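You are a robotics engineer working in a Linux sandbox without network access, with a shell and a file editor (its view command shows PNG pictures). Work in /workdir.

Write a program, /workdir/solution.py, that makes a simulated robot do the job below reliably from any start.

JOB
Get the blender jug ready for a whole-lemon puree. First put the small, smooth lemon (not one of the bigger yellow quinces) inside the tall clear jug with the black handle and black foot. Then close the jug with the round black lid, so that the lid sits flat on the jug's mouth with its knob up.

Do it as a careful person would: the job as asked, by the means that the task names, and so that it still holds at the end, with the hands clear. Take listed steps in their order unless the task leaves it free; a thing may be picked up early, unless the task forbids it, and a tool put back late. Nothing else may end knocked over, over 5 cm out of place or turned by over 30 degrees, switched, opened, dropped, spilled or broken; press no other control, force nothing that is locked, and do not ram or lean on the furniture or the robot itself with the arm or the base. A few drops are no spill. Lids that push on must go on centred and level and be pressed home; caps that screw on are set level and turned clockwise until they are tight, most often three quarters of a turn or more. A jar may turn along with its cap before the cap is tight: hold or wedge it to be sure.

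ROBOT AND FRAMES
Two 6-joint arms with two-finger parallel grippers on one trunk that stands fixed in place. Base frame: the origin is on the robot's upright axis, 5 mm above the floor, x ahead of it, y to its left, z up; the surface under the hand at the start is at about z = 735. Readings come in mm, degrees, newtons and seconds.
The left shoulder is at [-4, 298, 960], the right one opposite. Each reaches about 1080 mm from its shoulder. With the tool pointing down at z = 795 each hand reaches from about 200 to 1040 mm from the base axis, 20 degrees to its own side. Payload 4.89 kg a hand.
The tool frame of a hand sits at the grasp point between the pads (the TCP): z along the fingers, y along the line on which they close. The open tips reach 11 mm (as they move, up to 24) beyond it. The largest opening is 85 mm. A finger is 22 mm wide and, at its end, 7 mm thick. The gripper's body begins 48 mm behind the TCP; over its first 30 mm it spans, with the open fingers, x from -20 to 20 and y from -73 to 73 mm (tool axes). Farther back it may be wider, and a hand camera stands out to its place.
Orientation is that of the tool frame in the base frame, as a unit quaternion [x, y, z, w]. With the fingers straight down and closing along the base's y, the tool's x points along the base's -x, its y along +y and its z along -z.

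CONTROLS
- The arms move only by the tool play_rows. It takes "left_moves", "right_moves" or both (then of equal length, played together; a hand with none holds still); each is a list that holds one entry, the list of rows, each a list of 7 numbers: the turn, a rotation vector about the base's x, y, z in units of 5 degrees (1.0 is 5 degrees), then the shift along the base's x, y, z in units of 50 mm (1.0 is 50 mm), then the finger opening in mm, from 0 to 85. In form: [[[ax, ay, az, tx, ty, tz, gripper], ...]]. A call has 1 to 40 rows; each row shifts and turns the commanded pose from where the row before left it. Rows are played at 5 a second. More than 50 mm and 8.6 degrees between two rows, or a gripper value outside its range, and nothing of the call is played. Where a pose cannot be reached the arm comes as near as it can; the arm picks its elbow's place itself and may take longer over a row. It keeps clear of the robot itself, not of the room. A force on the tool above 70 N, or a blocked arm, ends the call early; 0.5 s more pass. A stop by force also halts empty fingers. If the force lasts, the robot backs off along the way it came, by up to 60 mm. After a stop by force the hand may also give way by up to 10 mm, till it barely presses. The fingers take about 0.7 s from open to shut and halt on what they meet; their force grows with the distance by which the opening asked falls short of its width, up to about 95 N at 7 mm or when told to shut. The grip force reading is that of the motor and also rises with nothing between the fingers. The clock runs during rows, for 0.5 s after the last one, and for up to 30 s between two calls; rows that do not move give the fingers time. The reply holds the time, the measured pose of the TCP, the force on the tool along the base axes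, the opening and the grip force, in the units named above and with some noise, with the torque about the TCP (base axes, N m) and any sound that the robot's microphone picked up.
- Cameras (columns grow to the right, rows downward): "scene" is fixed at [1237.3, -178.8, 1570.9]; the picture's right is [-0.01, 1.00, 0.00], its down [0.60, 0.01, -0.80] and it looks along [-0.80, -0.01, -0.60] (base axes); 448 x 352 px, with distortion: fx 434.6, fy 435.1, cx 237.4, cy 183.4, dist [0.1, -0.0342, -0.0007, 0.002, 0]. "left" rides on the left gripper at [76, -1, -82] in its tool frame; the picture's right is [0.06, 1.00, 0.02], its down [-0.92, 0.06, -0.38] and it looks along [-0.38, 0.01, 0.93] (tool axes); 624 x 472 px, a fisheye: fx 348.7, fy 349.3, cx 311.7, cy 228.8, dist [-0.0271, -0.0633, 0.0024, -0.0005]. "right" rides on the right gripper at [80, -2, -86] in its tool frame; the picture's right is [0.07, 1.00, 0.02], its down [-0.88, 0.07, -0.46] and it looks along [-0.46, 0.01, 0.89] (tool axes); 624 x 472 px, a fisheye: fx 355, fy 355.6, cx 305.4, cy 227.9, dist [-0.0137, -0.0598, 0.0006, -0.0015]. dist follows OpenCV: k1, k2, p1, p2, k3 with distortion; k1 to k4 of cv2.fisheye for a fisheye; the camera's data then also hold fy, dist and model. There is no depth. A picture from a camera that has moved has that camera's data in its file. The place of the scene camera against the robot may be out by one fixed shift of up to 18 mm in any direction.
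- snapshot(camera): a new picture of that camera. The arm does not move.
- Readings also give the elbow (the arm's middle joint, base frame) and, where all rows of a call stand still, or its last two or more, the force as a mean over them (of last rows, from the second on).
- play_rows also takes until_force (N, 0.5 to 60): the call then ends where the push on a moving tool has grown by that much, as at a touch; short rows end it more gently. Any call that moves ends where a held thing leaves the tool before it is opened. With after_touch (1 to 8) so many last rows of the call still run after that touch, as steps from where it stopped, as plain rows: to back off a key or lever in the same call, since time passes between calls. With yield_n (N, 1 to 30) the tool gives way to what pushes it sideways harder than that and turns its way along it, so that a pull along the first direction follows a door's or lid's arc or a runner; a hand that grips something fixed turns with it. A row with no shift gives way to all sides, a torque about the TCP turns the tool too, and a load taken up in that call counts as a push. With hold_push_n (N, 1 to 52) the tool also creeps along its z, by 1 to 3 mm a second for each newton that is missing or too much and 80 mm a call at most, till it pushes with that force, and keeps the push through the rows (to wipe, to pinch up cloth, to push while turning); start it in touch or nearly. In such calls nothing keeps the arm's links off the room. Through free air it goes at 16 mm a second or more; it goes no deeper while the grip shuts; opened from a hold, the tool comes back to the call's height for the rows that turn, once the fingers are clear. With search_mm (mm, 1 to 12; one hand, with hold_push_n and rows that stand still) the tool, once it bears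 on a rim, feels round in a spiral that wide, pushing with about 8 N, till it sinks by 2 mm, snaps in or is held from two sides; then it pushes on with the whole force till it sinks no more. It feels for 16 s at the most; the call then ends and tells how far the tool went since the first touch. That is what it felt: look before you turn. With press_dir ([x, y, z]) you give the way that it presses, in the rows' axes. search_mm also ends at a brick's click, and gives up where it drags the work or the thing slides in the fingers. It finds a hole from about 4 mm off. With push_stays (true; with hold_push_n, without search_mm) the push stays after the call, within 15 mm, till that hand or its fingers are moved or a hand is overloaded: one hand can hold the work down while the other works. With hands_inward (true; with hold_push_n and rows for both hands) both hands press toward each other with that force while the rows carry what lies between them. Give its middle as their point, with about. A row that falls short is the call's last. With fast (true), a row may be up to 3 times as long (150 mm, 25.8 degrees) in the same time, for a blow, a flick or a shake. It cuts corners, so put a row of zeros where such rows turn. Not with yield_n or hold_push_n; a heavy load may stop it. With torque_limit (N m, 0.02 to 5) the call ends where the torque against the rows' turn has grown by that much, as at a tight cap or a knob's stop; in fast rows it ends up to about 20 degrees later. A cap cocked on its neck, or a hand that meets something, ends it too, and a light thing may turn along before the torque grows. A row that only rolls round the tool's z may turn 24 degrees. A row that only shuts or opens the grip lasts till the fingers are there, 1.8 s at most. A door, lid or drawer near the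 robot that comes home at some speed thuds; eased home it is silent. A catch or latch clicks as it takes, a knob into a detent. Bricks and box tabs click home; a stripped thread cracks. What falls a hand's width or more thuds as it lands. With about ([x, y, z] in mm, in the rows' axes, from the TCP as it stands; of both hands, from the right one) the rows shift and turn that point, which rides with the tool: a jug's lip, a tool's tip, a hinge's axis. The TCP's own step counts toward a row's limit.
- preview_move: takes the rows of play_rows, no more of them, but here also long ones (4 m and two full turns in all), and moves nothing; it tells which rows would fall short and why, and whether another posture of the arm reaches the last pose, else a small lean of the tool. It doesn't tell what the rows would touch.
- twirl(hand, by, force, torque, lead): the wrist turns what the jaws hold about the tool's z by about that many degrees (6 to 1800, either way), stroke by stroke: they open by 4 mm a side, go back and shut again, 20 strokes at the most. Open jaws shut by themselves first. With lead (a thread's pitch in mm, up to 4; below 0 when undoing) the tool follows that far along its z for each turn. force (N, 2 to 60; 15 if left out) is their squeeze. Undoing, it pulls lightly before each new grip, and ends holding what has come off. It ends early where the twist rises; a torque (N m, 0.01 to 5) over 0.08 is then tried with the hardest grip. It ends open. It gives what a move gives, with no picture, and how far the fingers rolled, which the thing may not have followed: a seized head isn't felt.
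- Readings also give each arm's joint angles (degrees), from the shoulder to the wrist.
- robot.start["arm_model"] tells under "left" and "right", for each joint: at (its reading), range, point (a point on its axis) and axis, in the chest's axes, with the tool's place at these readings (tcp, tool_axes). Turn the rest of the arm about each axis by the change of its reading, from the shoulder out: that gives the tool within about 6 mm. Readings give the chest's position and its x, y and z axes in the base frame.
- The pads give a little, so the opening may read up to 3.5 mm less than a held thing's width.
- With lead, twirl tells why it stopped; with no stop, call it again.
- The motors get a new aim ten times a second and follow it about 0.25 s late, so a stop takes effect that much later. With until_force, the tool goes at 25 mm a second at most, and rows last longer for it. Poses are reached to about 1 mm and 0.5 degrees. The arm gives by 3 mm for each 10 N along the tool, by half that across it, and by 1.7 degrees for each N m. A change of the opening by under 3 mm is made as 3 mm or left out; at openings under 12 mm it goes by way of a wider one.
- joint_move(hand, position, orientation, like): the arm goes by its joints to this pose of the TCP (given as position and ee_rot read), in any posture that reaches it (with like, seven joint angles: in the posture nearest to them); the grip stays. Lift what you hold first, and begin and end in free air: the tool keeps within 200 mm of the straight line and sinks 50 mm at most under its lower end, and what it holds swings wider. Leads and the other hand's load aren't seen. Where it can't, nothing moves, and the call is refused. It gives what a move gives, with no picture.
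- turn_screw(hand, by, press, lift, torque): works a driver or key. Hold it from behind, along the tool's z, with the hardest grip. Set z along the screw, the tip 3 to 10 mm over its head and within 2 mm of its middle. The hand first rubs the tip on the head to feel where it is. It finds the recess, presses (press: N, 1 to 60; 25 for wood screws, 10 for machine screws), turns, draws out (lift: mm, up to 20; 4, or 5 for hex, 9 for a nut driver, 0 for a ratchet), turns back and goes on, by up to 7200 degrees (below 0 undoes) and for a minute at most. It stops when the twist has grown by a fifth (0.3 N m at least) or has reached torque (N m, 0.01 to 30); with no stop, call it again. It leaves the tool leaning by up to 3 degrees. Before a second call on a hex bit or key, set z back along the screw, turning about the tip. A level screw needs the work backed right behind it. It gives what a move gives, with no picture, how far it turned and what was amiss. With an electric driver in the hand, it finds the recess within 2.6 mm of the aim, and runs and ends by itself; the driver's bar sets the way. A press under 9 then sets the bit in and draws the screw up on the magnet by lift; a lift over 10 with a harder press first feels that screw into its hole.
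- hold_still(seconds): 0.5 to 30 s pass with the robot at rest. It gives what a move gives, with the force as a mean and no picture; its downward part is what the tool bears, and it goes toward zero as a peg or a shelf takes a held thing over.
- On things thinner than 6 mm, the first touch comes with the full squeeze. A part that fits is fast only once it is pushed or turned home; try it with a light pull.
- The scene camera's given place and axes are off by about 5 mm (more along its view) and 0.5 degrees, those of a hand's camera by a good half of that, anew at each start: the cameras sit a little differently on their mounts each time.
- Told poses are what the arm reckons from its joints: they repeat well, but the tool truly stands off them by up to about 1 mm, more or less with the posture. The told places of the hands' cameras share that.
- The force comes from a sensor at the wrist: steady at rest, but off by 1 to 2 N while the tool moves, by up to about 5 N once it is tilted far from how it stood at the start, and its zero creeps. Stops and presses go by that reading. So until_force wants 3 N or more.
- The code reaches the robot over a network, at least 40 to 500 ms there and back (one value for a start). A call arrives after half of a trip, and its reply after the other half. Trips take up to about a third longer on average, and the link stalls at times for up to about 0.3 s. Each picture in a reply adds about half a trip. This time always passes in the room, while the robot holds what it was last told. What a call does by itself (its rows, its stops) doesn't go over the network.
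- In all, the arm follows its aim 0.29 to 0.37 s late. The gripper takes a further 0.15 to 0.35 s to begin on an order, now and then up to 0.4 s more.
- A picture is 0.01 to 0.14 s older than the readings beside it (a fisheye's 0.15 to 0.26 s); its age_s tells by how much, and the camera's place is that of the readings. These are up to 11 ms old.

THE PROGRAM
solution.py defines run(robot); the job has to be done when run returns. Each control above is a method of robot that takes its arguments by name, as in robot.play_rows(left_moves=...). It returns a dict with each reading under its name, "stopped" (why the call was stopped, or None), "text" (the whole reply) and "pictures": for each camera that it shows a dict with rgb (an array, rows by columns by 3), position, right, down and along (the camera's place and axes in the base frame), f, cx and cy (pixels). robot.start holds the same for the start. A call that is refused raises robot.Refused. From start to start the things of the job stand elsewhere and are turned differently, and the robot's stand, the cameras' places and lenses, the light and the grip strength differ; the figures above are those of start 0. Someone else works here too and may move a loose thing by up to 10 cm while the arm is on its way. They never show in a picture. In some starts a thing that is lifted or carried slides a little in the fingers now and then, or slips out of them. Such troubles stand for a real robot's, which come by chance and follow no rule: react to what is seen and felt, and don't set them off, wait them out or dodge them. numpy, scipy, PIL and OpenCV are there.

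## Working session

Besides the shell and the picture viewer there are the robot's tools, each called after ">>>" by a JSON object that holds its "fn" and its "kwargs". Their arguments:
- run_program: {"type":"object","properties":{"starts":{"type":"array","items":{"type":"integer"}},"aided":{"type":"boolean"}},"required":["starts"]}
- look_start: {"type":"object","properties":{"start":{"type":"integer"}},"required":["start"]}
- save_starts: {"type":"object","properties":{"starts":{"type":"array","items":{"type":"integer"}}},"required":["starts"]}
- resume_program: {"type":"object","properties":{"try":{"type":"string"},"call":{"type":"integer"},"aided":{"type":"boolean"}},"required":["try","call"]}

Start 0 reads:
t: 0.0
left_position: [373.5, 104.3, 1248.3]
left_ee_rot: [0.001, 1.0, 0.001, 0.0]
left_contact_force: [0.0, 0.0, 0.0]
left_torque: [0.0, 0.0, 0.0]
left_opening: 85.1
left_finger_force: 0.0
left_joint angles: [27.7, -7.1, 0.0, 81.0, 73.9, 90.1, 27.6]
left_elbow: [10.0, 438.0, 1382.0]
right_position: [405.0, -246.7, 1274.1]
right_ee_rot: [0.0, 1.0, 0.001, 0.0]
right_contact_force: [0.0, 0.0, 0.0]
right_torque: [0.0, 0.0, 0.0]
right_opening: 85.1
right_finger_force: 0.0
right_joint angles: [6.3, -14.0, 0.0, 82.5, 68.4, 89.9, 6.3]
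right_elbow: [-43.1, -424.1, 1372.0]
chest position: [0.0, 0.2, 960.0]
chest axes: [[1.0, -0.0003, 0.0], [0.0003, 1.0, 0.0], [0.0, 0.0, 1.0]]
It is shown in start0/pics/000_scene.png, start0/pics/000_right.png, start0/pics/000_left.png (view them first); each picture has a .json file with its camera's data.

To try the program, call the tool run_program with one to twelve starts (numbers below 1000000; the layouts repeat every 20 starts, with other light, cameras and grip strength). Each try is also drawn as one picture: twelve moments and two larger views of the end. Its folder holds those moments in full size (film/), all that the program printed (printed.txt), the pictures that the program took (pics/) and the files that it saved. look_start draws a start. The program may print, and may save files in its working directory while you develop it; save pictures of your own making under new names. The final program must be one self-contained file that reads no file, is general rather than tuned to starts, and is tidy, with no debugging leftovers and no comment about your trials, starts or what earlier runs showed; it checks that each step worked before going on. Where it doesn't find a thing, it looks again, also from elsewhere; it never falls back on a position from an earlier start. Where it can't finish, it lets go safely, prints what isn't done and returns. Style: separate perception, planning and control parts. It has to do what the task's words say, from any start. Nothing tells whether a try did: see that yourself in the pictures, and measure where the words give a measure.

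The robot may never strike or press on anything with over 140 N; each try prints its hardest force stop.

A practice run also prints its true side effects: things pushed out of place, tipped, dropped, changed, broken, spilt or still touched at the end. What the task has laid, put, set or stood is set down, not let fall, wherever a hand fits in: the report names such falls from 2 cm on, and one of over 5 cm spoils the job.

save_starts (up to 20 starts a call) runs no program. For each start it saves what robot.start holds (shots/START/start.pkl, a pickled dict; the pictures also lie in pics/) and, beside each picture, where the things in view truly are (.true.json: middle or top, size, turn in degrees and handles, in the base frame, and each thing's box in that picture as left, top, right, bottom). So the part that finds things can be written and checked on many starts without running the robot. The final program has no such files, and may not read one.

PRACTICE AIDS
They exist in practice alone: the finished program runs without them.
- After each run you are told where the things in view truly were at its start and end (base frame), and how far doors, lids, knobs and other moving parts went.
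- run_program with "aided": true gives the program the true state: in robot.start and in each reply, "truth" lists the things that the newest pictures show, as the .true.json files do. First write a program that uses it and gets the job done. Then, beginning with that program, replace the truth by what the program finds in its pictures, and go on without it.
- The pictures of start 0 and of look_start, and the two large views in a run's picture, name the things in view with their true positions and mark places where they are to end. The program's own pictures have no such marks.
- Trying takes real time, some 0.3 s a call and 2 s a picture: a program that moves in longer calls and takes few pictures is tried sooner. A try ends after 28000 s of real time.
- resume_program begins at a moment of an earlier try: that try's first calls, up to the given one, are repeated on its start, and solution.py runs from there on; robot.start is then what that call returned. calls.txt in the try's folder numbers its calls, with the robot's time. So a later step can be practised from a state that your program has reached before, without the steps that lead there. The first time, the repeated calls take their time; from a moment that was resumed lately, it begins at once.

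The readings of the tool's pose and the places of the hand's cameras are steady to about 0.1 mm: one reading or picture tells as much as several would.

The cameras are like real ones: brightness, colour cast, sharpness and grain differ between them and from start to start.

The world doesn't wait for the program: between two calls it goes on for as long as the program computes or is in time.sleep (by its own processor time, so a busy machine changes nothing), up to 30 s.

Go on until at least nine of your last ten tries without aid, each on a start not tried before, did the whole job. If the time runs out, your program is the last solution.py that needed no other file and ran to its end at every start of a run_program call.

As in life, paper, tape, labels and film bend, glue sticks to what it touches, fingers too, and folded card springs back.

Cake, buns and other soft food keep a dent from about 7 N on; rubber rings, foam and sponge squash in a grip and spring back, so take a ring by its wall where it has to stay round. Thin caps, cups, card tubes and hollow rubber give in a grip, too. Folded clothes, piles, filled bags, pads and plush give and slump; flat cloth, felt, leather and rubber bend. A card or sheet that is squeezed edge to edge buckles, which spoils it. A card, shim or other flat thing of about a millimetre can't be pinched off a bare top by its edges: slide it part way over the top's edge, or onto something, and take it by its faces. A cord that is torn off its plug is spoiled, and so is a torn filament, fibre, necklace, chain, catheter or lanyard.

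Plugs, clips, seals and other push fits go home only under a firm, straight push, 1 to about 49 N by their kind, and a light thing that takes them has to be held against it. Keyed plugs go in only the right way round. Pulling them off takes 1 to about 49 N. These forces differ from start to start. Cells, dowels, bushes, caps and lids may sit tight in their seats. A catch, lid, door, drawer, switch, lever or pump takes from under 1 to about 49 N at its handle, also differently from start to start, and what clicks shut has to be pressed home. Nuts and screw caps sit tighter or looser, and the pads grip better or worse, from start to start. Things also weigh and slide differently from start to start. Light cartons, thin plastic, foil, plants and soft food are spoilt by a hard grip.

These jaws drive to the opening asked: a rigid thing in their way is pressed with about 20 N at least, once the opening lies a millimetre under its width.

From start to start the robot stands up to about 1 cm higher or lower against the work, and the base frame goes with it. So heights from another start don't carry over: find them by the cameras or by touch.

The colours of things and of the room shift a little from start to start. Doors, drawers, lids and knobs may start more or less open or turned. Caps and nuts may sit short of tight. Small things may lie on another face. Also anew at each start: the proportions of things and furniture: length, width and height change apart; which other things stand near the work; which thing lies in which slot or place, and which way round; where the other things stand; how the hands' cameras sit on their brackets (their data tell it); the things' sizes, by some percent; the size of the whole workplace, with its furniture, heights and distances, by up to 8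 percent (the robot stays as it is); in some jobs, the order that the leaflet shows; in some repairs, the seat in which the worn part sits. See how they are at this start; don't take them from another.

```bash
cd /workdir; ls -laR . | head -50; cat start0/pics/*.json; nproc; free -g; python3 -c "import cv2, numpy, scipy; print(cv2.__version__, numpy.__version__, scipy.__version__)"; pip list 2>/dev/null
```

```text
.:
total 16
drwxr-xr-x  4 agent agent 4096 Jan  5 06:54 .
drwxr-xr-x 22 root  root  4096 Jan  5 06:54 ..
drwxr-xr-x  2 agent agent 4096 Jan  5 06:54 pics
drwxr-xr-x  3 agent agent 4096 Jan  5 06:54 start0

./pics:
total 8
drwxr-xr-x 2 agent agent 4096 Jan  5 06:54 .
drwxr-xr-x 4 agent agent 4096 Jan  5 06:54 ..

./start0:
total 12
drwxr-xr-x 3 agent agent 4096 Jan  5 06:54 .
drwxr-xr-x 4 agent agent 4096 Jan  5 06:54 ..
drwxr-xr-x 2 agent agent 4096 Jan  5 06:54 pics

./start0/pics:
total 1152
drwxr-xr-x 2 agent agent   4096 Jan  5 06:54 .
drwxr-xr-x 3 agent agent   4096 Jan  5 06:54 ..
-rw-r--r-- 1 agent agent    273 Jan  1  1970 000_left.json
-rw-r--r-- 1 agent agent 446048 Jan  1  1970 000_left.png
-rw-r--r-- 1 agent agent    274 Jan  1  1970 000_right.json
-rw-r--r-- 1 agent agent 473355 Jan  1  1970 000_right.png
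-rw-r--r-- 1 agent agent    273 Jan  1  1970 000_scene.json
-rw-r--r-- 1 agent agent 235084 Jan  1  1970 000_scene.png
{"position": [296.1, 102.5, 1330.5], "right": [-0.0575, 0.9983, -0.0132], "down": [0.9249, 0.0583, 0.3759], "along": [0.376, 0.0094, -0.9266], "f": 348.7, "cx": 311.7, "cy": 228.8, "fy": 349.3, "dist": [-0.0271, -0.0633, 0.0024, -0.0005], "model": "fisheye", "age_s": 0.22}{"position": [325.5, -248.6, 1360.4], "right": [-0.0672, 0.9976, -0.0156], "down": [0.8846, 0.0669, 0.4616], "along": [0.4615, 0.0173, -0.887], "f": 355.0, "cx": 305.4, "cy": 227.9, "fy": 355.6, "dist": [-0.0137, -0.0598, 0.0006, -0.0015], "model": "fisheye", "age_s": 0.16}{"position": [1237.3, -178.8, 1570.9], "right": [-0.0104, 0.9999, 0.0], "down": [0.5954, 0.0062, -0.8034], "along": [-0.8034, -0.0083, -0.5954], "f": 434.6, "cx": 237.4, "cy": 183.4, "fy": 435.1, "dist": [0.1, -0.0342, -0.0007, 0.002, 0], "model": "radial", "age_s": 0.045}2
               total        used        free      shared  buff/cache   available
Mem:               3           0           3           0           0           3
Swap:              0           0           0
4.12.0 2.3.5 1.16.1
```

View /workdir/start0/pics/000_scene.png

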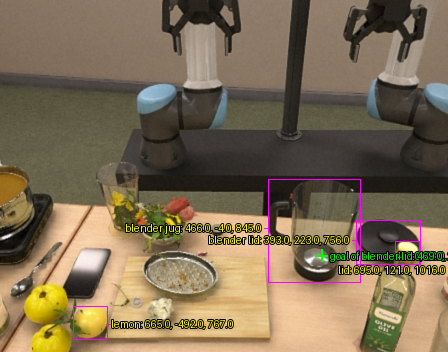

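View /workdir/start0/pics/000_right.png

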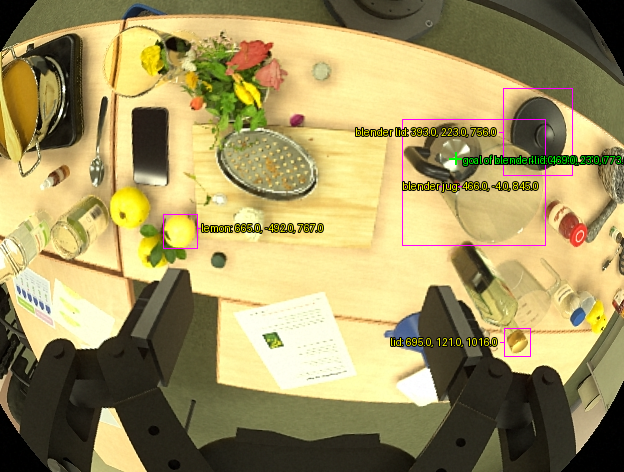

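View /workdir/start0/pics/000_left.png

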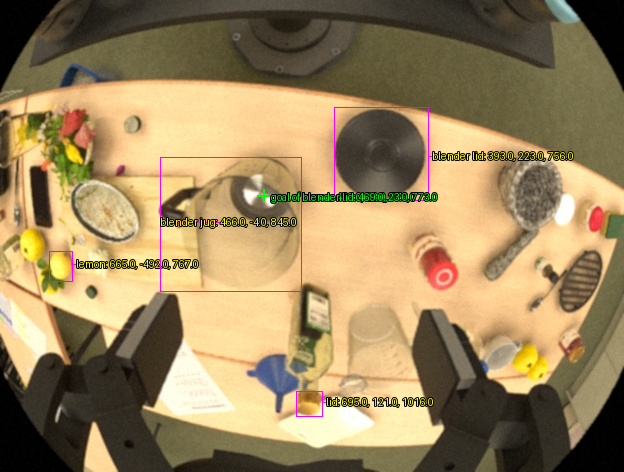

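>>> {"fn": "save_starts", "kwargs": {"starts": [0,1,2,3,4,5,6,7,8,9,10,11,12,13,14,15,16,17,18,19]}}

```text
shots/0: start.pkl, pics/000_scene.true.json, pics/000_right.true.json, pics/000_left.true.json
shots/1: start.pkl, pics/000_scene.true.json, pics/000_right.true.json, pics/000_left.true.json
shots/2: start.pkl, pics/000_scene.true.json, pics/000_right.true.json, pics/000_left.true.json
shots/3: start.pkl, pics/000_scene.true.json, pics/000_right.true.json, pics/000_left.true.json
shots/4: start.pkl, pics/000_scene.true.json, pics/000_right.true.json, pics/000_left.true.json
shots/5: start.pkl, pics/000_scene.true.json, pics/000_right.true.json, pics/000_left.true.json
shots/6: start.pkl, pics/000_scene.true.json, pics/000_right.true.json, pics/000_left.true.json
shots/7: start.pkl, pics/000_scene.true.json, pics/000_right.true.json, pics/000_left.true.json
shots/8: start.pkl, pics/000_scene.true.json, pics/000_right.true.json, pics/000_left.true.json
shots/9: start.pkl, pics/000_scene.true.json, pics/000_right.true.json, pics/000_left.true.json
shots/10: start.pkl, pics/000_scene.true.json, pics/000_right.true.json, pics/000_left.true.json
shots/11: start.pkl, pics/000_scene.true.json, pics/000_right.true.json, pics/000_left.true.json
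shots/12: start.pkl, pics/000_scene.true.json, pics/000_right.true.json, pics/000_left.true.json
shots/13: start.pkl, pics/000_scene.true.json, pics/000_right.true.json, pics/000_left.true.json
shots/14: start.pkl, pics/000_scene.true.json, pics/000_right.true.json, pics/000_left.true.json
shots/15: start.pkl, pics/000_scene.true.json, pics/000_right.true.json, pics/000_left.true.json
shots/16: start.pkl, pics/000_scene.true.json, pics/000_right.true.json, pics/000_left.true.json
shots/17: start.pkl, pics/000_scene.true.json, pics/000_right.true.json, pics/000_left.true.json
shots/18: start.pkl, pics/000_scene.true.json, pics/000_right.true.json, pics/000_left.true.json
shots/19: start.pkl, pics/000_scene.true.json, pics/000_right.true.json, pics/000_left.true.json
```

```bash
cd /workdir; ls -la shots/0 shots/0/pics; cat shots/0/pics/*.true.json; python3 -c "
import pickle
s=pickle.load(open('shots/0/start.pkl','rb'))
for k,v in s.items():
    if k=='pictures':
        for c,p in v.items(): print(c,{a:(b if a!='rgb' else b.shape) for a,b in p.items()})
    else: print(k,':',v)
"
```

```text
shots/0:
total 2208
drwxr-xr-x  3 agent agent    4096 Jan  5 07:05 .
drwxr-xr-x 22 agent agent    4096 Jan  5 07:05 ..
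drwxr-xr-x  2 agent agent    4096 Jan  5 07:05 pics
-rw-r--r--  1 agent agent 2245199 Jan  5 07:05 start.pkl

shots/0/pics:
total 1204
drwxr-xr-x 2 agent agent   4096 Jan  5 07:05 .
drwxr-xr-x 3 agent agent   4096 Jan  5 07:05 ..
-rw-r--r-- 1 agent agent    273 Jan  1  1970 000_left.json
-rw-r--r-- 1 agent agent 465790 Jan  1  1970 000_left.png
-rw-r--r-- 1 agent agent    771 Jan  1  1970 000_left.true.json
-rw-r--r-- 1 agent agent    274 Jan  1  1970 000_right.json
-rw-r--r-- 1 agent agent 488361 Jan  1  1970 000_right.png
-rw-r--r-- 1 agent agent    772 Jan  1  1970 000_right.true.json
-rw-r--r-- 1 agent agent    273 Jan  1  1970 000_scene.json
-rw-r--r-- 1 agent agent 239324 Jan  1  1970 000_scene.png
-rw-r--r-- 1 agent agent    772 Jan  1  1970 000_scene.true.json
{"time_s": 0.0, "things": [{"name": "lemon", "centre": [665.0, -492.0, 767.0], "size": [65.0, 68.0, 64.0], "yaw": -96.0, "tilt": 0, "foot_top_z": [735.0, 799.0], "box": [49, 251, 72, 281]}, {"name": "blender jug", "centre": [466.0, -4.0, 845.0], "size": [204.0, 146.0, 220.0], "yaw": -96.0, "tilt": 0, "foot_top_z": [735.0, 955.0], "handles": [[456.0, -92.0, 871.0]], "box": [160, 157, 301, 291]}, {"name": "blender lid", "centre": [393.0, 223.0, 756.0], "size": [159.0, 155.0, 42.0], "yaw": -179.0, "tilt": 0, "foot_top_z": [735.0, 777.0], "handles": [[393.0, 223.0, 770.0]], "box": [334, 107, 428, 200]}, {"name": "lid", "centre": [695.0, 121.0, 1016.0], "size": [35.0, 35.0, 20.0], "yaw": 66.0, "tilt": 0, "foot_top_z": [1006.0, 1026.0], "box": [296, 391, 322, 416]}]}{"time_s": 0.0, "things": [{"name": "lemon", "centre": [665.0, -492.0, 767.0], "size": [65.0, 68.0, 64.0], "yaw": -96.0, "tilt": 0, "foot_top_z": [735.0, 799.0], "box": [163, 214, 197, 248]}, {"name": "blender jug", "centre": [466.0, -4.0, 845.0], "size":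 [204.0, 146.0, 220.0], "yaw": -96.0, "tilt": 0, "foot_top_z": [735.0, 955.0], "handles": [[456.0, -92.0, 871.0]], "box": [402, 119, 545, 245]}, {"name": "blender lid", "centre": [393.0, 223.0, 756.0], "size": [159.0, 155.0, 42.0], "yaw": -179.0, "tilt": 0, "foot_top_z": [735.0, 777.0], "handles": [[393.0, 223.0, 770.0]], "box": [503, 88, 572, 175]}, {"name": "lid", "centre": [695.0, 121.0, 1016.0], "size": [35.0, 35.0, 20.0], "yaw": 66.0, "tilt": 0, "foot_top_z": [1006.0, 1026.0], "box": [504, 328, 530, 356]}]}{"time_s": 0.0, "things": [{"name": "lemon", "centre": [665.0, -492.0, 767.0], "size": [65.0, 68.0, 64.0], "yaw": -96.0, "tilt": 0, "foot_top_z": [735.0, 799.0], "box": [73, 306, 107, 339]}, {"name": "blender jug", "centre": [466.0, -4.0, 845.0], "size": [204.0, 146.0, 220.0], "yaw": -96.0, "tilt": 0, "foot_top_z": [735.0, 955.0], "handles": [[456.0, -92.0, 871.0]], "box": [268, 179, 360, 282]}, {"name": "blender lid", "centre": [393.0, 223.0, 756.0], "size": [159.0, 155.0, 42.0], "yaw": -179.0, "tilt": 0, "foot_top_z": [735.0, 777.0], "handles": [[393.0, 223.0, 770.0]], "box": [356, 220, 420, 264]}, {"name": "lid", "centre": [695.0, 121.0, 1016.0], "size": [35.0, 35.0, 20.0], "yaw": 66.0, "tilt": 0, "foot_top_z": [1006.0, 1026.0], "box": [395, 241, 419, 264]}]}stopped : None
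text : t: 0.0
left_position: [373.5, 104.3, 1248.3]
left_ee_rot: [0.001, 1.0, 0.001, 0.0]
left_contact_force: [0.0, 0.0, 0.0]
left_torque: [0.0, 0.0, 0.0]
left_opening: 85.1
left_finger_force: 0.0
left_joint angles: [27.7, -7.1, 0.0, 81.0, 73.9, 90.1, 27.6]
left_elbow: [10.0, 438.0, 1382.0]
right_position: [405.0, -246.7, 1274.1]
right_ee_rot: [0.0, 1.0, 0.001, 0.0]
right_contact_force: [0.0, 0.0, 0.0]
right_torque: [0.0, 0.0, 0.0]
right_opening: 85.1
right_finger_force: 0.0
right_joint angles: [6.3, -14.0, 0.0, 82.5, 68.4, 89.9, 6.3]
right_elbow: [-43.1, -424.1, 1372.0]
chest position: [0.0, 0.2, 960.0]
chest axes: [[1.0, -0.0003, 0.0], [0.0003, 1.0, 0.0], [0.0, 0.0, 1.0]]
t : 0.0
left_position : [373.5, 104.3, 1248.3]
left_ee_rot : [0.001, 1.0, 0.001, 0.0]
left_contact_force : [0.0, 0.0, 0.0]
left_torque : [0.0, 0.0, 0.0]
left_opening : 85.1
left_finger_force : 0.0
left_joint angles : [27.7, -7.1, 0.0, 81.0, 73.9, 90.1, 27.6]
left_elbow : [10.0, 438.0, 1382.0]
right_position : [405.0, -246.7, 1274.1]
right_ee_rot : [0.0, 1.0, 0.001, 0.0]
right_contact_force : [0.0, 0.0, 0.0]
right_torque : [0.0, 0.0, 0.0]
right_opening : 85.1
right_finger_force : 0.0
right_joint angles : [6.3, -14.0, 0.0, 82.5, 68.4, 89.9, 6.3]
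right_elbow : [-43.1, -424.1, 1372.0]
chest position : [0.0, 0.2, 960.0]
chest axes : [[1.0, -0.0003, 0.0], [0.0003, 1.0, 0.0], [0.0, 0.0, 1.0]]
scene {'position': array([1237.3, -178.8, 1570.9]), 'right': array([-0.0104,  0.9999,  0.    ]), 'down': array([ 0.5954,  0.0062, -0.8034]), 'along': array([-0.8034, -0.0083, -0.5954]), 'f': 434.6, 'cx': 237.4, 'cy': 183.4, 'fy': 435.1, 'dist': array([ 0.1   , -0.0342, -0.0007,  0.002 ,  0.    ]), 'model': 'radial', 'age_s': 0.045, 'rgb': (352, 448, 3)}
right {'position': array([ 325.5, -248.6, 1360.4]), 'right': array([-0.0672,  0.9976, -0.0156]), 'down': array([0.8846, 0.0669, 0.4616]), 'along': array([ 0.4615,  0.0173, -0.887 ]), 'f': 355.0, 'cx': 305.4, 'cy': 227.9, 'fy': 355.6, 'dist': array([-0.0137, -0.0598,  0.0006, -0.0015]), 'model': 'fisheye', 'age_s': 0.16, 'rgb': (472, 624, 3)}
left {'position': array([ 296.1,  102.5, 1330.5]), 'right': array([-0.0575,  0.9983, -0.0132]), 'down': array([0.9249, 0.0583, 0.3759]), 'along': array([ 0.376 ,  0.0094, -0.9266]), 'f': 348.7, 'cx': 311.7, 'cy': 228.8, 'fy': 349.3, 'dist': array([-0.0271, -0.0633,  0.0024, -0.0005]), 'model': 'fisheye', 'age_s': 0.22, 'rgb': (472, 624, 3)}
arm_model : {'left': {'at': [27.71, -7.09, 0.0, 81.01, 73.91, 90.06, 27.63], 'range': [[-170.0, 170.0], [-95.0, 112.0], [0.0, 0.0], [2.0, 164.0], [-66.0, 273.0], [-170.0, 170.0], [-175.0, 175.0]], 'point': [[60.0, 420.0, 0.0], [-4.2, 297.8, 0.0], [-4.2, 297.8, 0.0], [10.3, 438.2, 421.7], [343.7, 263.1, 530.4], [284.7, 150.6, 530.4], [373.3, 104.2, 430.4]], 'axis': [[0.0, 0.0, -1.0], [0.465, 0.8853, 0.0], [0.0, 0.0, 0.0], [0.465, 0.8853, 0.0], [-0.465, -0.8853, 0.0], [0.8853, -0.465, -0.0001], [-0.0004, -0.0009, 1.0]], 'slides': [False, False, False, False, False, False, False], 'tcp': [373.3, 104.4, 288.3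], 'tool_axes': [[-1.0, 0.0013, -0.0004], [0.0013, 1.0, 0.0009], [0.0004, 0.0009, -1.0]]}, 'right': {'at': [6.33, -13.97, 0.0, 82.45, 68.44, 89.92, 6.3], 'range': [[-170.0, 170.0], [-95.0, 112.0], [0.0, 0.0], [2.0, 164.0], [-66.0, 273.0], [-170.0, 170.0], [-175.0, 175.0]], 'point': [[60.0, -420.0, 0.0], [44.8, -282.8, 0.0], [44.8, -282.8, 0.0], [-42.8, -424.3, 412.4], [319.7, -384.2, 556.2], [305.7, -257.9, 556.2], [405.0, -246.8, 456.2]], 'axis': [[0.0, 0.0, 1.0], [-0.1102, 0.9939, 0.0], [0.0, 0.0, 0.0], [-0.1102, 0.9939, 0.0], [0.1102, -0.9939, 0.0], [-0.9939, -0.1102, 0.0007], [-0.0008, 0.0013, -1.0]], 'slides': [False, False, False, False, False, False, False], 'tcp': [404.9, -246.6, 314.1], 'tool_axes': [[-1.0, -0.0004, 0.0008], [-0.0004, 1.0, 0.0013], [-0.0008, 0.0013, -1.0]]}}
```

```bash
cd /workdir; python3 -c "
import json,pickle
for i in range(20):
    d={}
    for c in ['scene','left','right']:
        t=json.load(open(f'shots/{i}/pics/000_{c}.true.json'))
        print(i,c,json.dumps(t)[:50]) if i==0 else None
    
"
```

```text
0 scene {"time_s": 0.0, "things": [{"name": "lemon", "cent
0 left {"time_s": 0.0, "things": [{"name": "lemon", "cent
0 right {"time_s": 0.0, "things": [{"name": "lemon", "cent
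```

```bash
cd /workdir; python3 -c "
import json,pickle
for i in range(20):
    d={}
    for c in ['scene','left','right']:
        t=json.load(open(f'shots/{i}/pics/000_{c}.true.json'))
        for th in t['things']:
            d.setdefault((th['name'],tuple(th['centre'])),[th,[]])[1].append(c[0])
    s=pickle.load(open(f'shots/{i}/start.pkl','rb'))
    print(i,s['left_position'],s['right_position'],s['pictures']['scene']['position'],s['pictures']['scene']['along'])
    for k,(th,cs) in d.items():
        print('   ',th['name'],th['centre'],th['size'],th['yaw'],th['tilt'],th['foot_top_z'],th.get('handles'),''.join(cs))
"
```

```text
0 [373.5, 104.3, 1248.3] [405.0, -246.7, 1274.1] [1237.3 -178.8 1570.9] [-0.8034 -0.0083 -0.5954]
    lemon [665.0, -492.0, 767.0] [65.0, 68.0, 64.0] -96.0 0 [735.0, 799.0] None slr
    blender jug [466.0, -4.0, 845.0] [204.0, 146.0, 220.0] -96.0 0 [735.0, 955.0] [[456.0, -92.0, 871.0]] slr
    blender lid [393.0, 223.0, 756.0] [159.0, 155.0, 42.0] -179.0 0 [735.0, 777.0] [[393.0, 223.0, 770.0]] slr
    lid [695.0, 121.0, 1016.0] [35.0, 35.0, 20.0] 66.0 0 [1006.0, 1026.0] None slr
1 [469.3, 306.0, 1230.1] [363.8, -135.9, 1259.9] [ 905.2  829.  1477.7] [-0.2554 -0.8038 -0.5372]
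    lemon [983.0, -331.0, 759.0] [63.0, 66.0, 62.0] -93.0 1 [727.0, 791.0] None slr
    blender jug [904.0, 205.0, 834.0] [198.0, 142.0, 214.0] 178.0 0 [727.0, 942.0] [[817.0, 208.0, 860.0]] slr
    blender lid [668.0, 297.0, 748.0] [154.0, 151.0, 41.0] 174.0 0 [727.0, 768.0] [[668.0, 297.0, 762.0]] slr
2 [377.1, 91.2, 1240.2] [357.2, -151.8, 1269.6] [1079.2  579.7 1600. ] [-0.5892 -0.5756 -0.5671]
    lemon [723.0, -491.0, 785.0] [65.0, 68.0, 64.0] -94.0 1 [753.0, 817.0] None slr
    blender jug [528.0, 10.0, 862.0] [203.0, 146.0, 219.0] 173.0 0 [753.0, 972.0] [[441.0, 20.0, 889.0]] slr
    blender lid [411.0, 326.0, 774.0] [158.0, 154.0, 42.0] -61.0 0 [753.0, 795.0] [[411.0, 326.0, 788.0]] slr
3 [574.8, 324.0, 1155.7] [514.8, -221.5, 1134.1] [ 970.1 -222.2 1720.6] [-0.5013  0.2278 -0.8347]
    lemon [681.0, -338.0, 741.0] [57.0, 59.0, 56.0] -93.0 1 [713.0, 770.0] None slr
    blender jug [479.0, 75.0, 809.0] [178.0, 128.0, 192.0] -93.0 0 [713.0, 905.0] [[475.0, -2.0, 832.0]] slr
    blender lid [491.0, 273.0, 732.0] [138.0, 135.0, 36.0] -165.0 0 [713.0, 750.0] [[491.0, 273.0, 744.0]] slr
    evening primrose flower [426.0, -231.0, 777.0] [46.0, 45.0, 26.0] -91.0 6 [761.0, 793.0] None slr
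    mallow flower [453.0, -217.0, 766.0] [17.0, 18.0, 7.0] -92.0 3 [762.0, 771.0] None slr
    pink rose [401.0, -198.0, 781.0] [43.0, 41.0, 31.0] -93.0 2 [764.0, 797.0] None slr
    red rose [383.0, -231.0, 783.0] [56.0, 53.0, 37.0] -93.0 1 [765.0, 802.0] None slr
    screw cap [648.0, 516.0, 828.0] [41.0, 41.0, 20.0] -70.0 0 [819.0, 838.0] None slr
    wilted primrose flower [427.0, -292.0, 761.0] [20.0, 13.0, 6.0] -104.0 38 [752.0, 771.0] None slr
    open primrose flower [389.0, -361.0, 794.0] [54.0, 44.0, 35.0] -93.0 0 [777.0, 812.0] None slr
    lemon balm sprig [453.0, -259.0, 755.0] [47.0, 59.0, 76.0] -92.0 14 [709.0, 800.0] None slr
    thyme sprig [475.0, -256.0, 746.0] [93.0, 92.0, 64.0] -92.0 8 [708.0, 785.0] None slr
    mint sprig [459.0, -225.0, 751.0] [54.0, 65.0, 68.0] -93.0 6 [713.0, 788.0] None slr
    measuring jug [698.0, 333.0, 786.0] [156.0, 108.0, 144.0] 100.0 0 [713.0, 858.0] [[686.0, 404.0, 793.0]] slr
    short yarrow sprig [395.0, -220.0, 747.0] [61.0, 61.0, 54.0] -93.0 1 [719.0, 774.0] None slr
    rosemary sprig [442.0, -283.0, 748.0] [49.0, 32.0, 68.0] -92.0 15 [708.0, 788.0] None slr
4 [415.3, 229.4, 1274.4] [372.8, -107.3, 1282.0] [1326.5  372.8 1591.6] [-0.7823 -0.389  -0.4865]
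    lemon [790.0, -366.0, 856.0] [65.0, 68.0, 64.0] -90.0 0 [824.0, 888.0] None slr
    blender jug [513.0, 110.0, 934.0] [203.0, 146.0, 219.0] -2.0 0 [824.0, 1043.0] [[602.0, 107.0, 960.0]] slr
    blender lid [459.0, 385.0, 845.0] [158.0, 154.0, 42.0] 179.0 0 [824.0, 866.0] [[459.0, 385.0, 860.0]] slr
    pink rose [463.0, -221.0, 901.0] [49.0, 47.0, 36.0] -90.0 2 [882.0, 920.0] None slr
    red rose [444.0, -259.0, 904.0] [64.0, 61.0, 42.0] -90.0 1 [883.0, 925.0] None slr
    evening primrose flower [494.0, -256.0, 897.0] [53.0, 52.0, 30.0] -89.0 7 [878.0, 916.0] None slr
5 [556.2, 257.0, 1168.4] [425.9, -208.3, 1266.0] [1295.5  -65.2 1613.3] [-0.7697 -0.067  -0.6348]
    lemon [781.0, -448.0, 767.0] [64.0, 67.0, 63.0] -91.0 2 [733.0, 800.0] None slr
    blender jug [541.0, 14.0, 844.0] [201.0, 145.0, 217.0] -91.0 0 [735.0, 952.0] [[539.0, -74.0, 870.0]] slr
    blender lid [467.0, 221.0, 756.0] [157.0, 153.0, 41.0] 57.0 0 [735.0, 776.0] [[467.0, 221.0, 770.0]] slr
    jar lid [639.0, 307.0, 856.0] [54.0, 53.0, 10.0] 144.0 0 [852.0, 861.0] None slr
    jam jar [639.0, 307.0, 796.0] [64.0, 64.0, 123.0] 144.0 0 [735.0, 858.0] None slr
    screw cap [747.0, 462.0, 864.0] [48.0, 48.0, 22.0] -55.0 0 [852.0, 875.0] None slr
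    measuring jug [794.0, 302.0, 809.0] [191.0, 132.0, 148.0] 153.0 0 [735.0, 883.0] [[715.0, 343.0, 817.0]] slr
6 [446.5, 160.0, 1239.9] [504.8, -243.3, 1216.5] [ 749.7 -535.3 1845.1] [-0.2809  0.3953 -0.8746]
    lemon [684.0, -425.0, 805.0] [62.0, 65.0, 61.0] -95.0 0 [774.0, 836.0] None slr
    blender jug [484.0, 92.0, 880.0] [195.0, 140.0, 211.0] 156.0 0 [774.0, 985.0] [[406.0, 126.0, 905.0]] slr
    blender lid [466.0, 347.0, 794.0] [152.0, 148.0, 40.0] 25.0 0 [774.0, 814.0] [[466.0, 347.0, 808.0]] slrTraceback (most recent call last):
  File "<string>", line 12, in <module>
    print('   ',th['name'],th['centre'],th['size'],th['yaw'],th['tilt'],th['foot_top_z'],th.get('handles'),''.join(cs))
                                        ~~^^^^^^^^
KeyError: 'size'
```

```bash
cd /workdir; mkdir -p v; python3 -c "
import cv2,numpy as np
for g in range(5):
    rows=[]
    for i in range(4*g,4*g+4):
        ims=[cv2.imread(f'shots/{i}/pics/000_{c}.png') for c in ['scene','right','left']]
        ims[0]=cv2.resize(ims[0],(600,472))
        r=np.hstack(ims); cv2.putText(r,str(i),(5,30),0,1,(0,0,255),2); rows.append(r)
    cv2.imwrite(f'v/g{g}.jpg',np.vstack(rows),[1,92])
"
```

```text
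(no output)
```

View /workdir/v/g0.jpg

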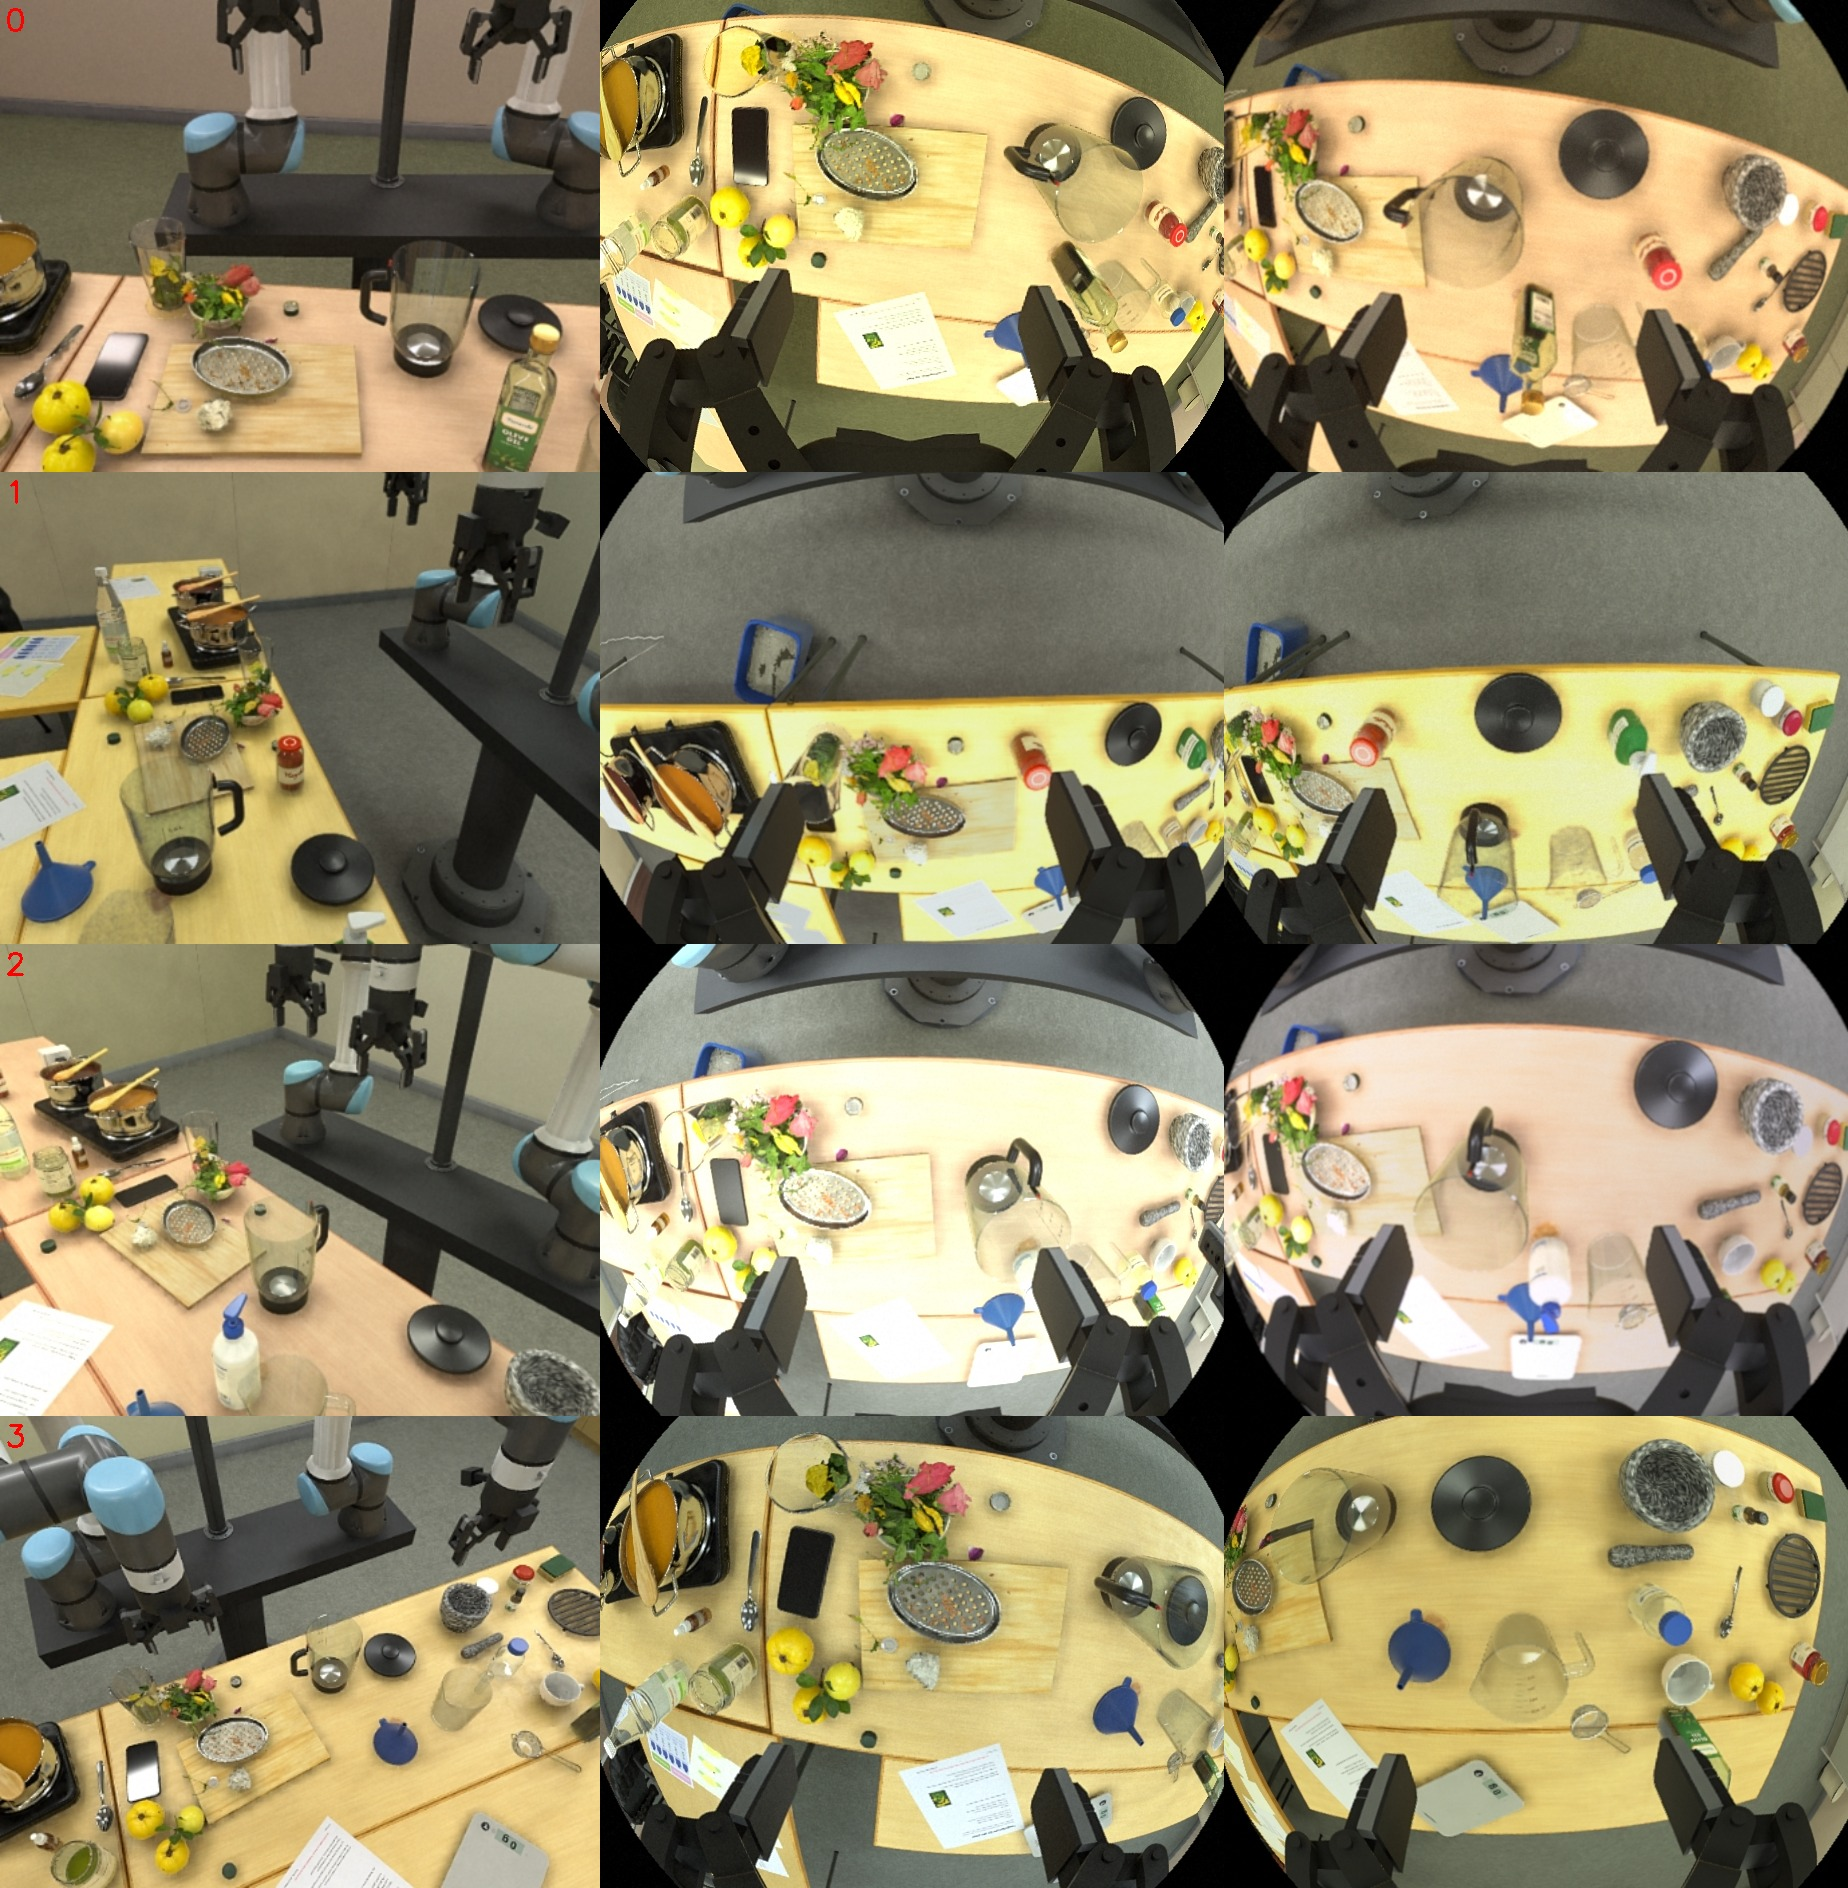

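```bash
cd /workdir; python3 -c "
import json,pickle
for i in range(20):
    d={}
    for c in ['scene','left','right']:
        t=json.load(open(f'shots/{i}/pics/000_{c}.true.json'))
        for th in t['things']:
            if th['name'] in ('lemon','blender jug','blender lid'):
                d.setdefault(th['name'],[th,[]])[1].append(c[0])
    s=pickle.load(open(f'shots/{i}/start.pkl','rb'))
    I=lambda a:[int(x) for x in a]
    print(i,I(s['left_position']),I(s['right_position']),I(s['pictures']['scene']['position']))
    for k,(th,cs) in d.items():
        print('   ',th['name'][-5:],I(th['centre']),I(th['size']),int(th['yaw']),I(th['foot_top_z']),''.join(cs))
"
```

```text
0 [373, 104, 1248] [405, -246, 1274] [1237, -178, 1570]
    lemon [665, -492, 767] [65, 68, 64] -96 [735, 799] slr
    r jug [466, -4, 845] [204, 146, 220] -96 [735, 955] slr
    r lid [393, 223, 756] [159, 155, 42] -179 [735, 777] slr
1 [469, 306, 1230] [363, -135, 1259] [905, 829, 1477]
    lemon [983, -331, 759] [63, 66, 62] -93 [727, 791] slr
    r jug [904, 205, 834] [198, 142, 214] 178 [727, 942] slr
    r lid [668, 297, 748] [154, 151, 41] 174 [727, 768] slr
2 [377, 91, 1240] [357, -151, 1269] [1079, 579, 1600]
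    lemon [723, -491, 785] [65, 68, 64] -94 [753, 817] slr
    r jug [528, 10, 862] [203, 146, 219] 173 [753, 972] slr
    r lid [411, 326, 774] [158, 154, 42] -61 [753, 795] slr
3 [574, 324, 1155] [514, -221, 1134] [970, -222, 1720]
    lemon [681, -338, 741] [57, 59, 56] -93 [713, 770] slr
    r jug [479, 75, 809] [178, 128, 192] -93 [713, 905] slr
    r lid [491, 273, 732] [138, 135, 36] -165 [713, 750] slr
4 [415, 229, 1274] [372, -107, 1282] [1326, 372, 1591]
    lemon [790, -366, 856] [65, 68, 64] -90 [824, 888] slr
    r jug [513, 110, 934] [203, 146, 219] -2 [824, 1043] slr
    r lid [459, 385, 845] [158, 154, 42] 179 [824, 866] slr
5 [556, 257, 1168] [425, -208, 1266] [1295, -65, 1613]
    lemon [781, -448, 767] [64, 67, 63] -91 [733, 800] slr
    r jug [541, 14, 844] [201, 145, 217] -91 [735, 952] slr
    r lid [467, 221, 756] [157, 153, 41] 57 [735, 776] slr
6 [446, 160, 1239] [504, -243, 1216] [749, -535, 1845]
    lemon [684, -425, 805] [62, 65, 61] -95 [774, 836] slr
    r jug [484, 92, 880] [195, 140, 211] 156 [774, 985] slr
    r lid [466, 347, 794] [152, 148, 40] 25 [774, 814] slr
7 [519, 211, 1161] [491, -266, 1142] [966, -394, 1664]
    lemon [680, -399, 707] [59, 61, 58] -92 [676, 738] slr
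    r jug [464, 53, 778] [184, 132, 199] -5 [678, 877] slr
    r lid [383, 275, 697] [143, 140, 38] -17 [678, 716] slr
8 [546, 392, 1148] [465, -91, 1158] [1055, -537, 1469]
    lemon [795, -258, 739] [57, 60, 56] -86 [711, 768] slr
    r jug [566, 184, 808] [179, 129, 193] -16 [711, 905] slr
    r lid [516, 370, 730] [140, 136, 37] 138 [711, 748] slr
9 [351, 163, 1283] [493, -265, 1235] [1250, -389, 1609]
    lemon [755, -425, 828] [62, 65, 61] -90 [796, 860] slr
    r jug [478, 61, 903] [195, 140, 210] 24 [797, 1008] slr
    r lid [482, 315, 817] [152, 148, 40] 12 [797, 837] slr
10 [523, 200, 1194] [571, -244, 1138] [681, 683, 1498]
    lemon [745, -431, 749] [57, 60, 56] -93 [720, 778] slr
    r jug [576, 24, 817] [178, 128, 193] -161 [721, 913] slr
    r lid [491, 212, 739] [139, 135, 37] 178 [721, 757] slr
11 [537, 159, 1146] [661, -331, 1092] [1256, 179, 1421]
    lemon [691, -438, 708] [59, 61, 58] -95 [679, 738] slr
    r jug [465, 41, 778] [183, 132, 198] -90 [679, 877] slr
    r lid [465, 226, 698] [143, 139, 38] -81 [679, 717] slr
12 [554, 229, 1170] [571, -241, 1179] [1225, 266, 1396]
    lemon [699, -419, 703] [58, 60, 57] -95 [675, 731] slr
    r jug [649, 9, 772] [180, 129, 194] -7 [675, 869] slr
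    r lid [499, 210, 693] [140, 137, 37] -175 [675, 712] slr
13 [522, 302, 1146] [534, -170, 1173] [1283, -227, 1469]
    lemon [796, -267, 760] [56, 59, 55] -85 [732, 788] slr
    r jug [466, 159, 827] [176, 126, 190] -145 [732, 922] slr
    r lid [453, 343, 750] [137, 134, 36] -9 [732, 768] slr
14 [517, 214, 1209] [506, -240, 1175] [1405, 348, 1793]
    lemon [702, -344, 774] [57, 59, 56] -87 [746, 802] slr
    r jug [352, 52, 842] [178, 128, 192] 93 [746, 938] slr
    r lid [353, 278, 764] [139, 135, 37] -122 [746, 782] slr
15 [505, 243, 1222] [600, -345, 1176] [974, 810, 1866]
    lemon [762, -461, 728] [62, 65, 61] -93 [695, 760] slr
    r jug [555, 41, 802] [195, 140, 211] -10 [697, 908] slr
    r lid [565, 257, 717] [152, 148, 40] 163 [697, 737] slr
16 [357, 151, 1302] [355, -156, 1292] [1080, -583, 1691]
    lemon [782, -417, 852] [62, 65, 61] -91 [822, 883] slr
    r jug [546, 28, 927] [195, 140, 210] -91 [822, 1032] slr
    r lid [514, 248, 842] [152, 148, 40] 134 [822, 862] slr
17 [365, 130, 1258] [496, -261, 1194] [1298, 57, 1593]
    lemon [741, -408, 799] [58, 60, 57] -92 [769, 829] slr
    r jug [629, 70, 869] [181, 130, 195] 175 [771, 966] slr
    r lid [556, 275, 789] [141, 137, 37] -19 [771, 808] slr
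18 [441, 170, 1224] [407, -240, 1262] [749, 587, 1693]
    lemon [759, -480, 772] [64, 67, 63] -94 [739, 804] slr
    r jug [515, 55, 848] [200, 144, 216] -176 [740, 957] slr
    r lid [595, 248, 761] [156, 152, 41] 85 [740, 781] slr
19 [617, 423, 1079] [526, -193, 1163] [280, -746, 1455]
    lemon [718, -277, 697] [56, 59, 56] -83 [669, 726] slr
    r jug [453, 96, 765] [177, 127, 191] -83 [670, 860] slr
    r lid [352, 292, 688] [138, 134, 36] 102 [670, 706] slr
```

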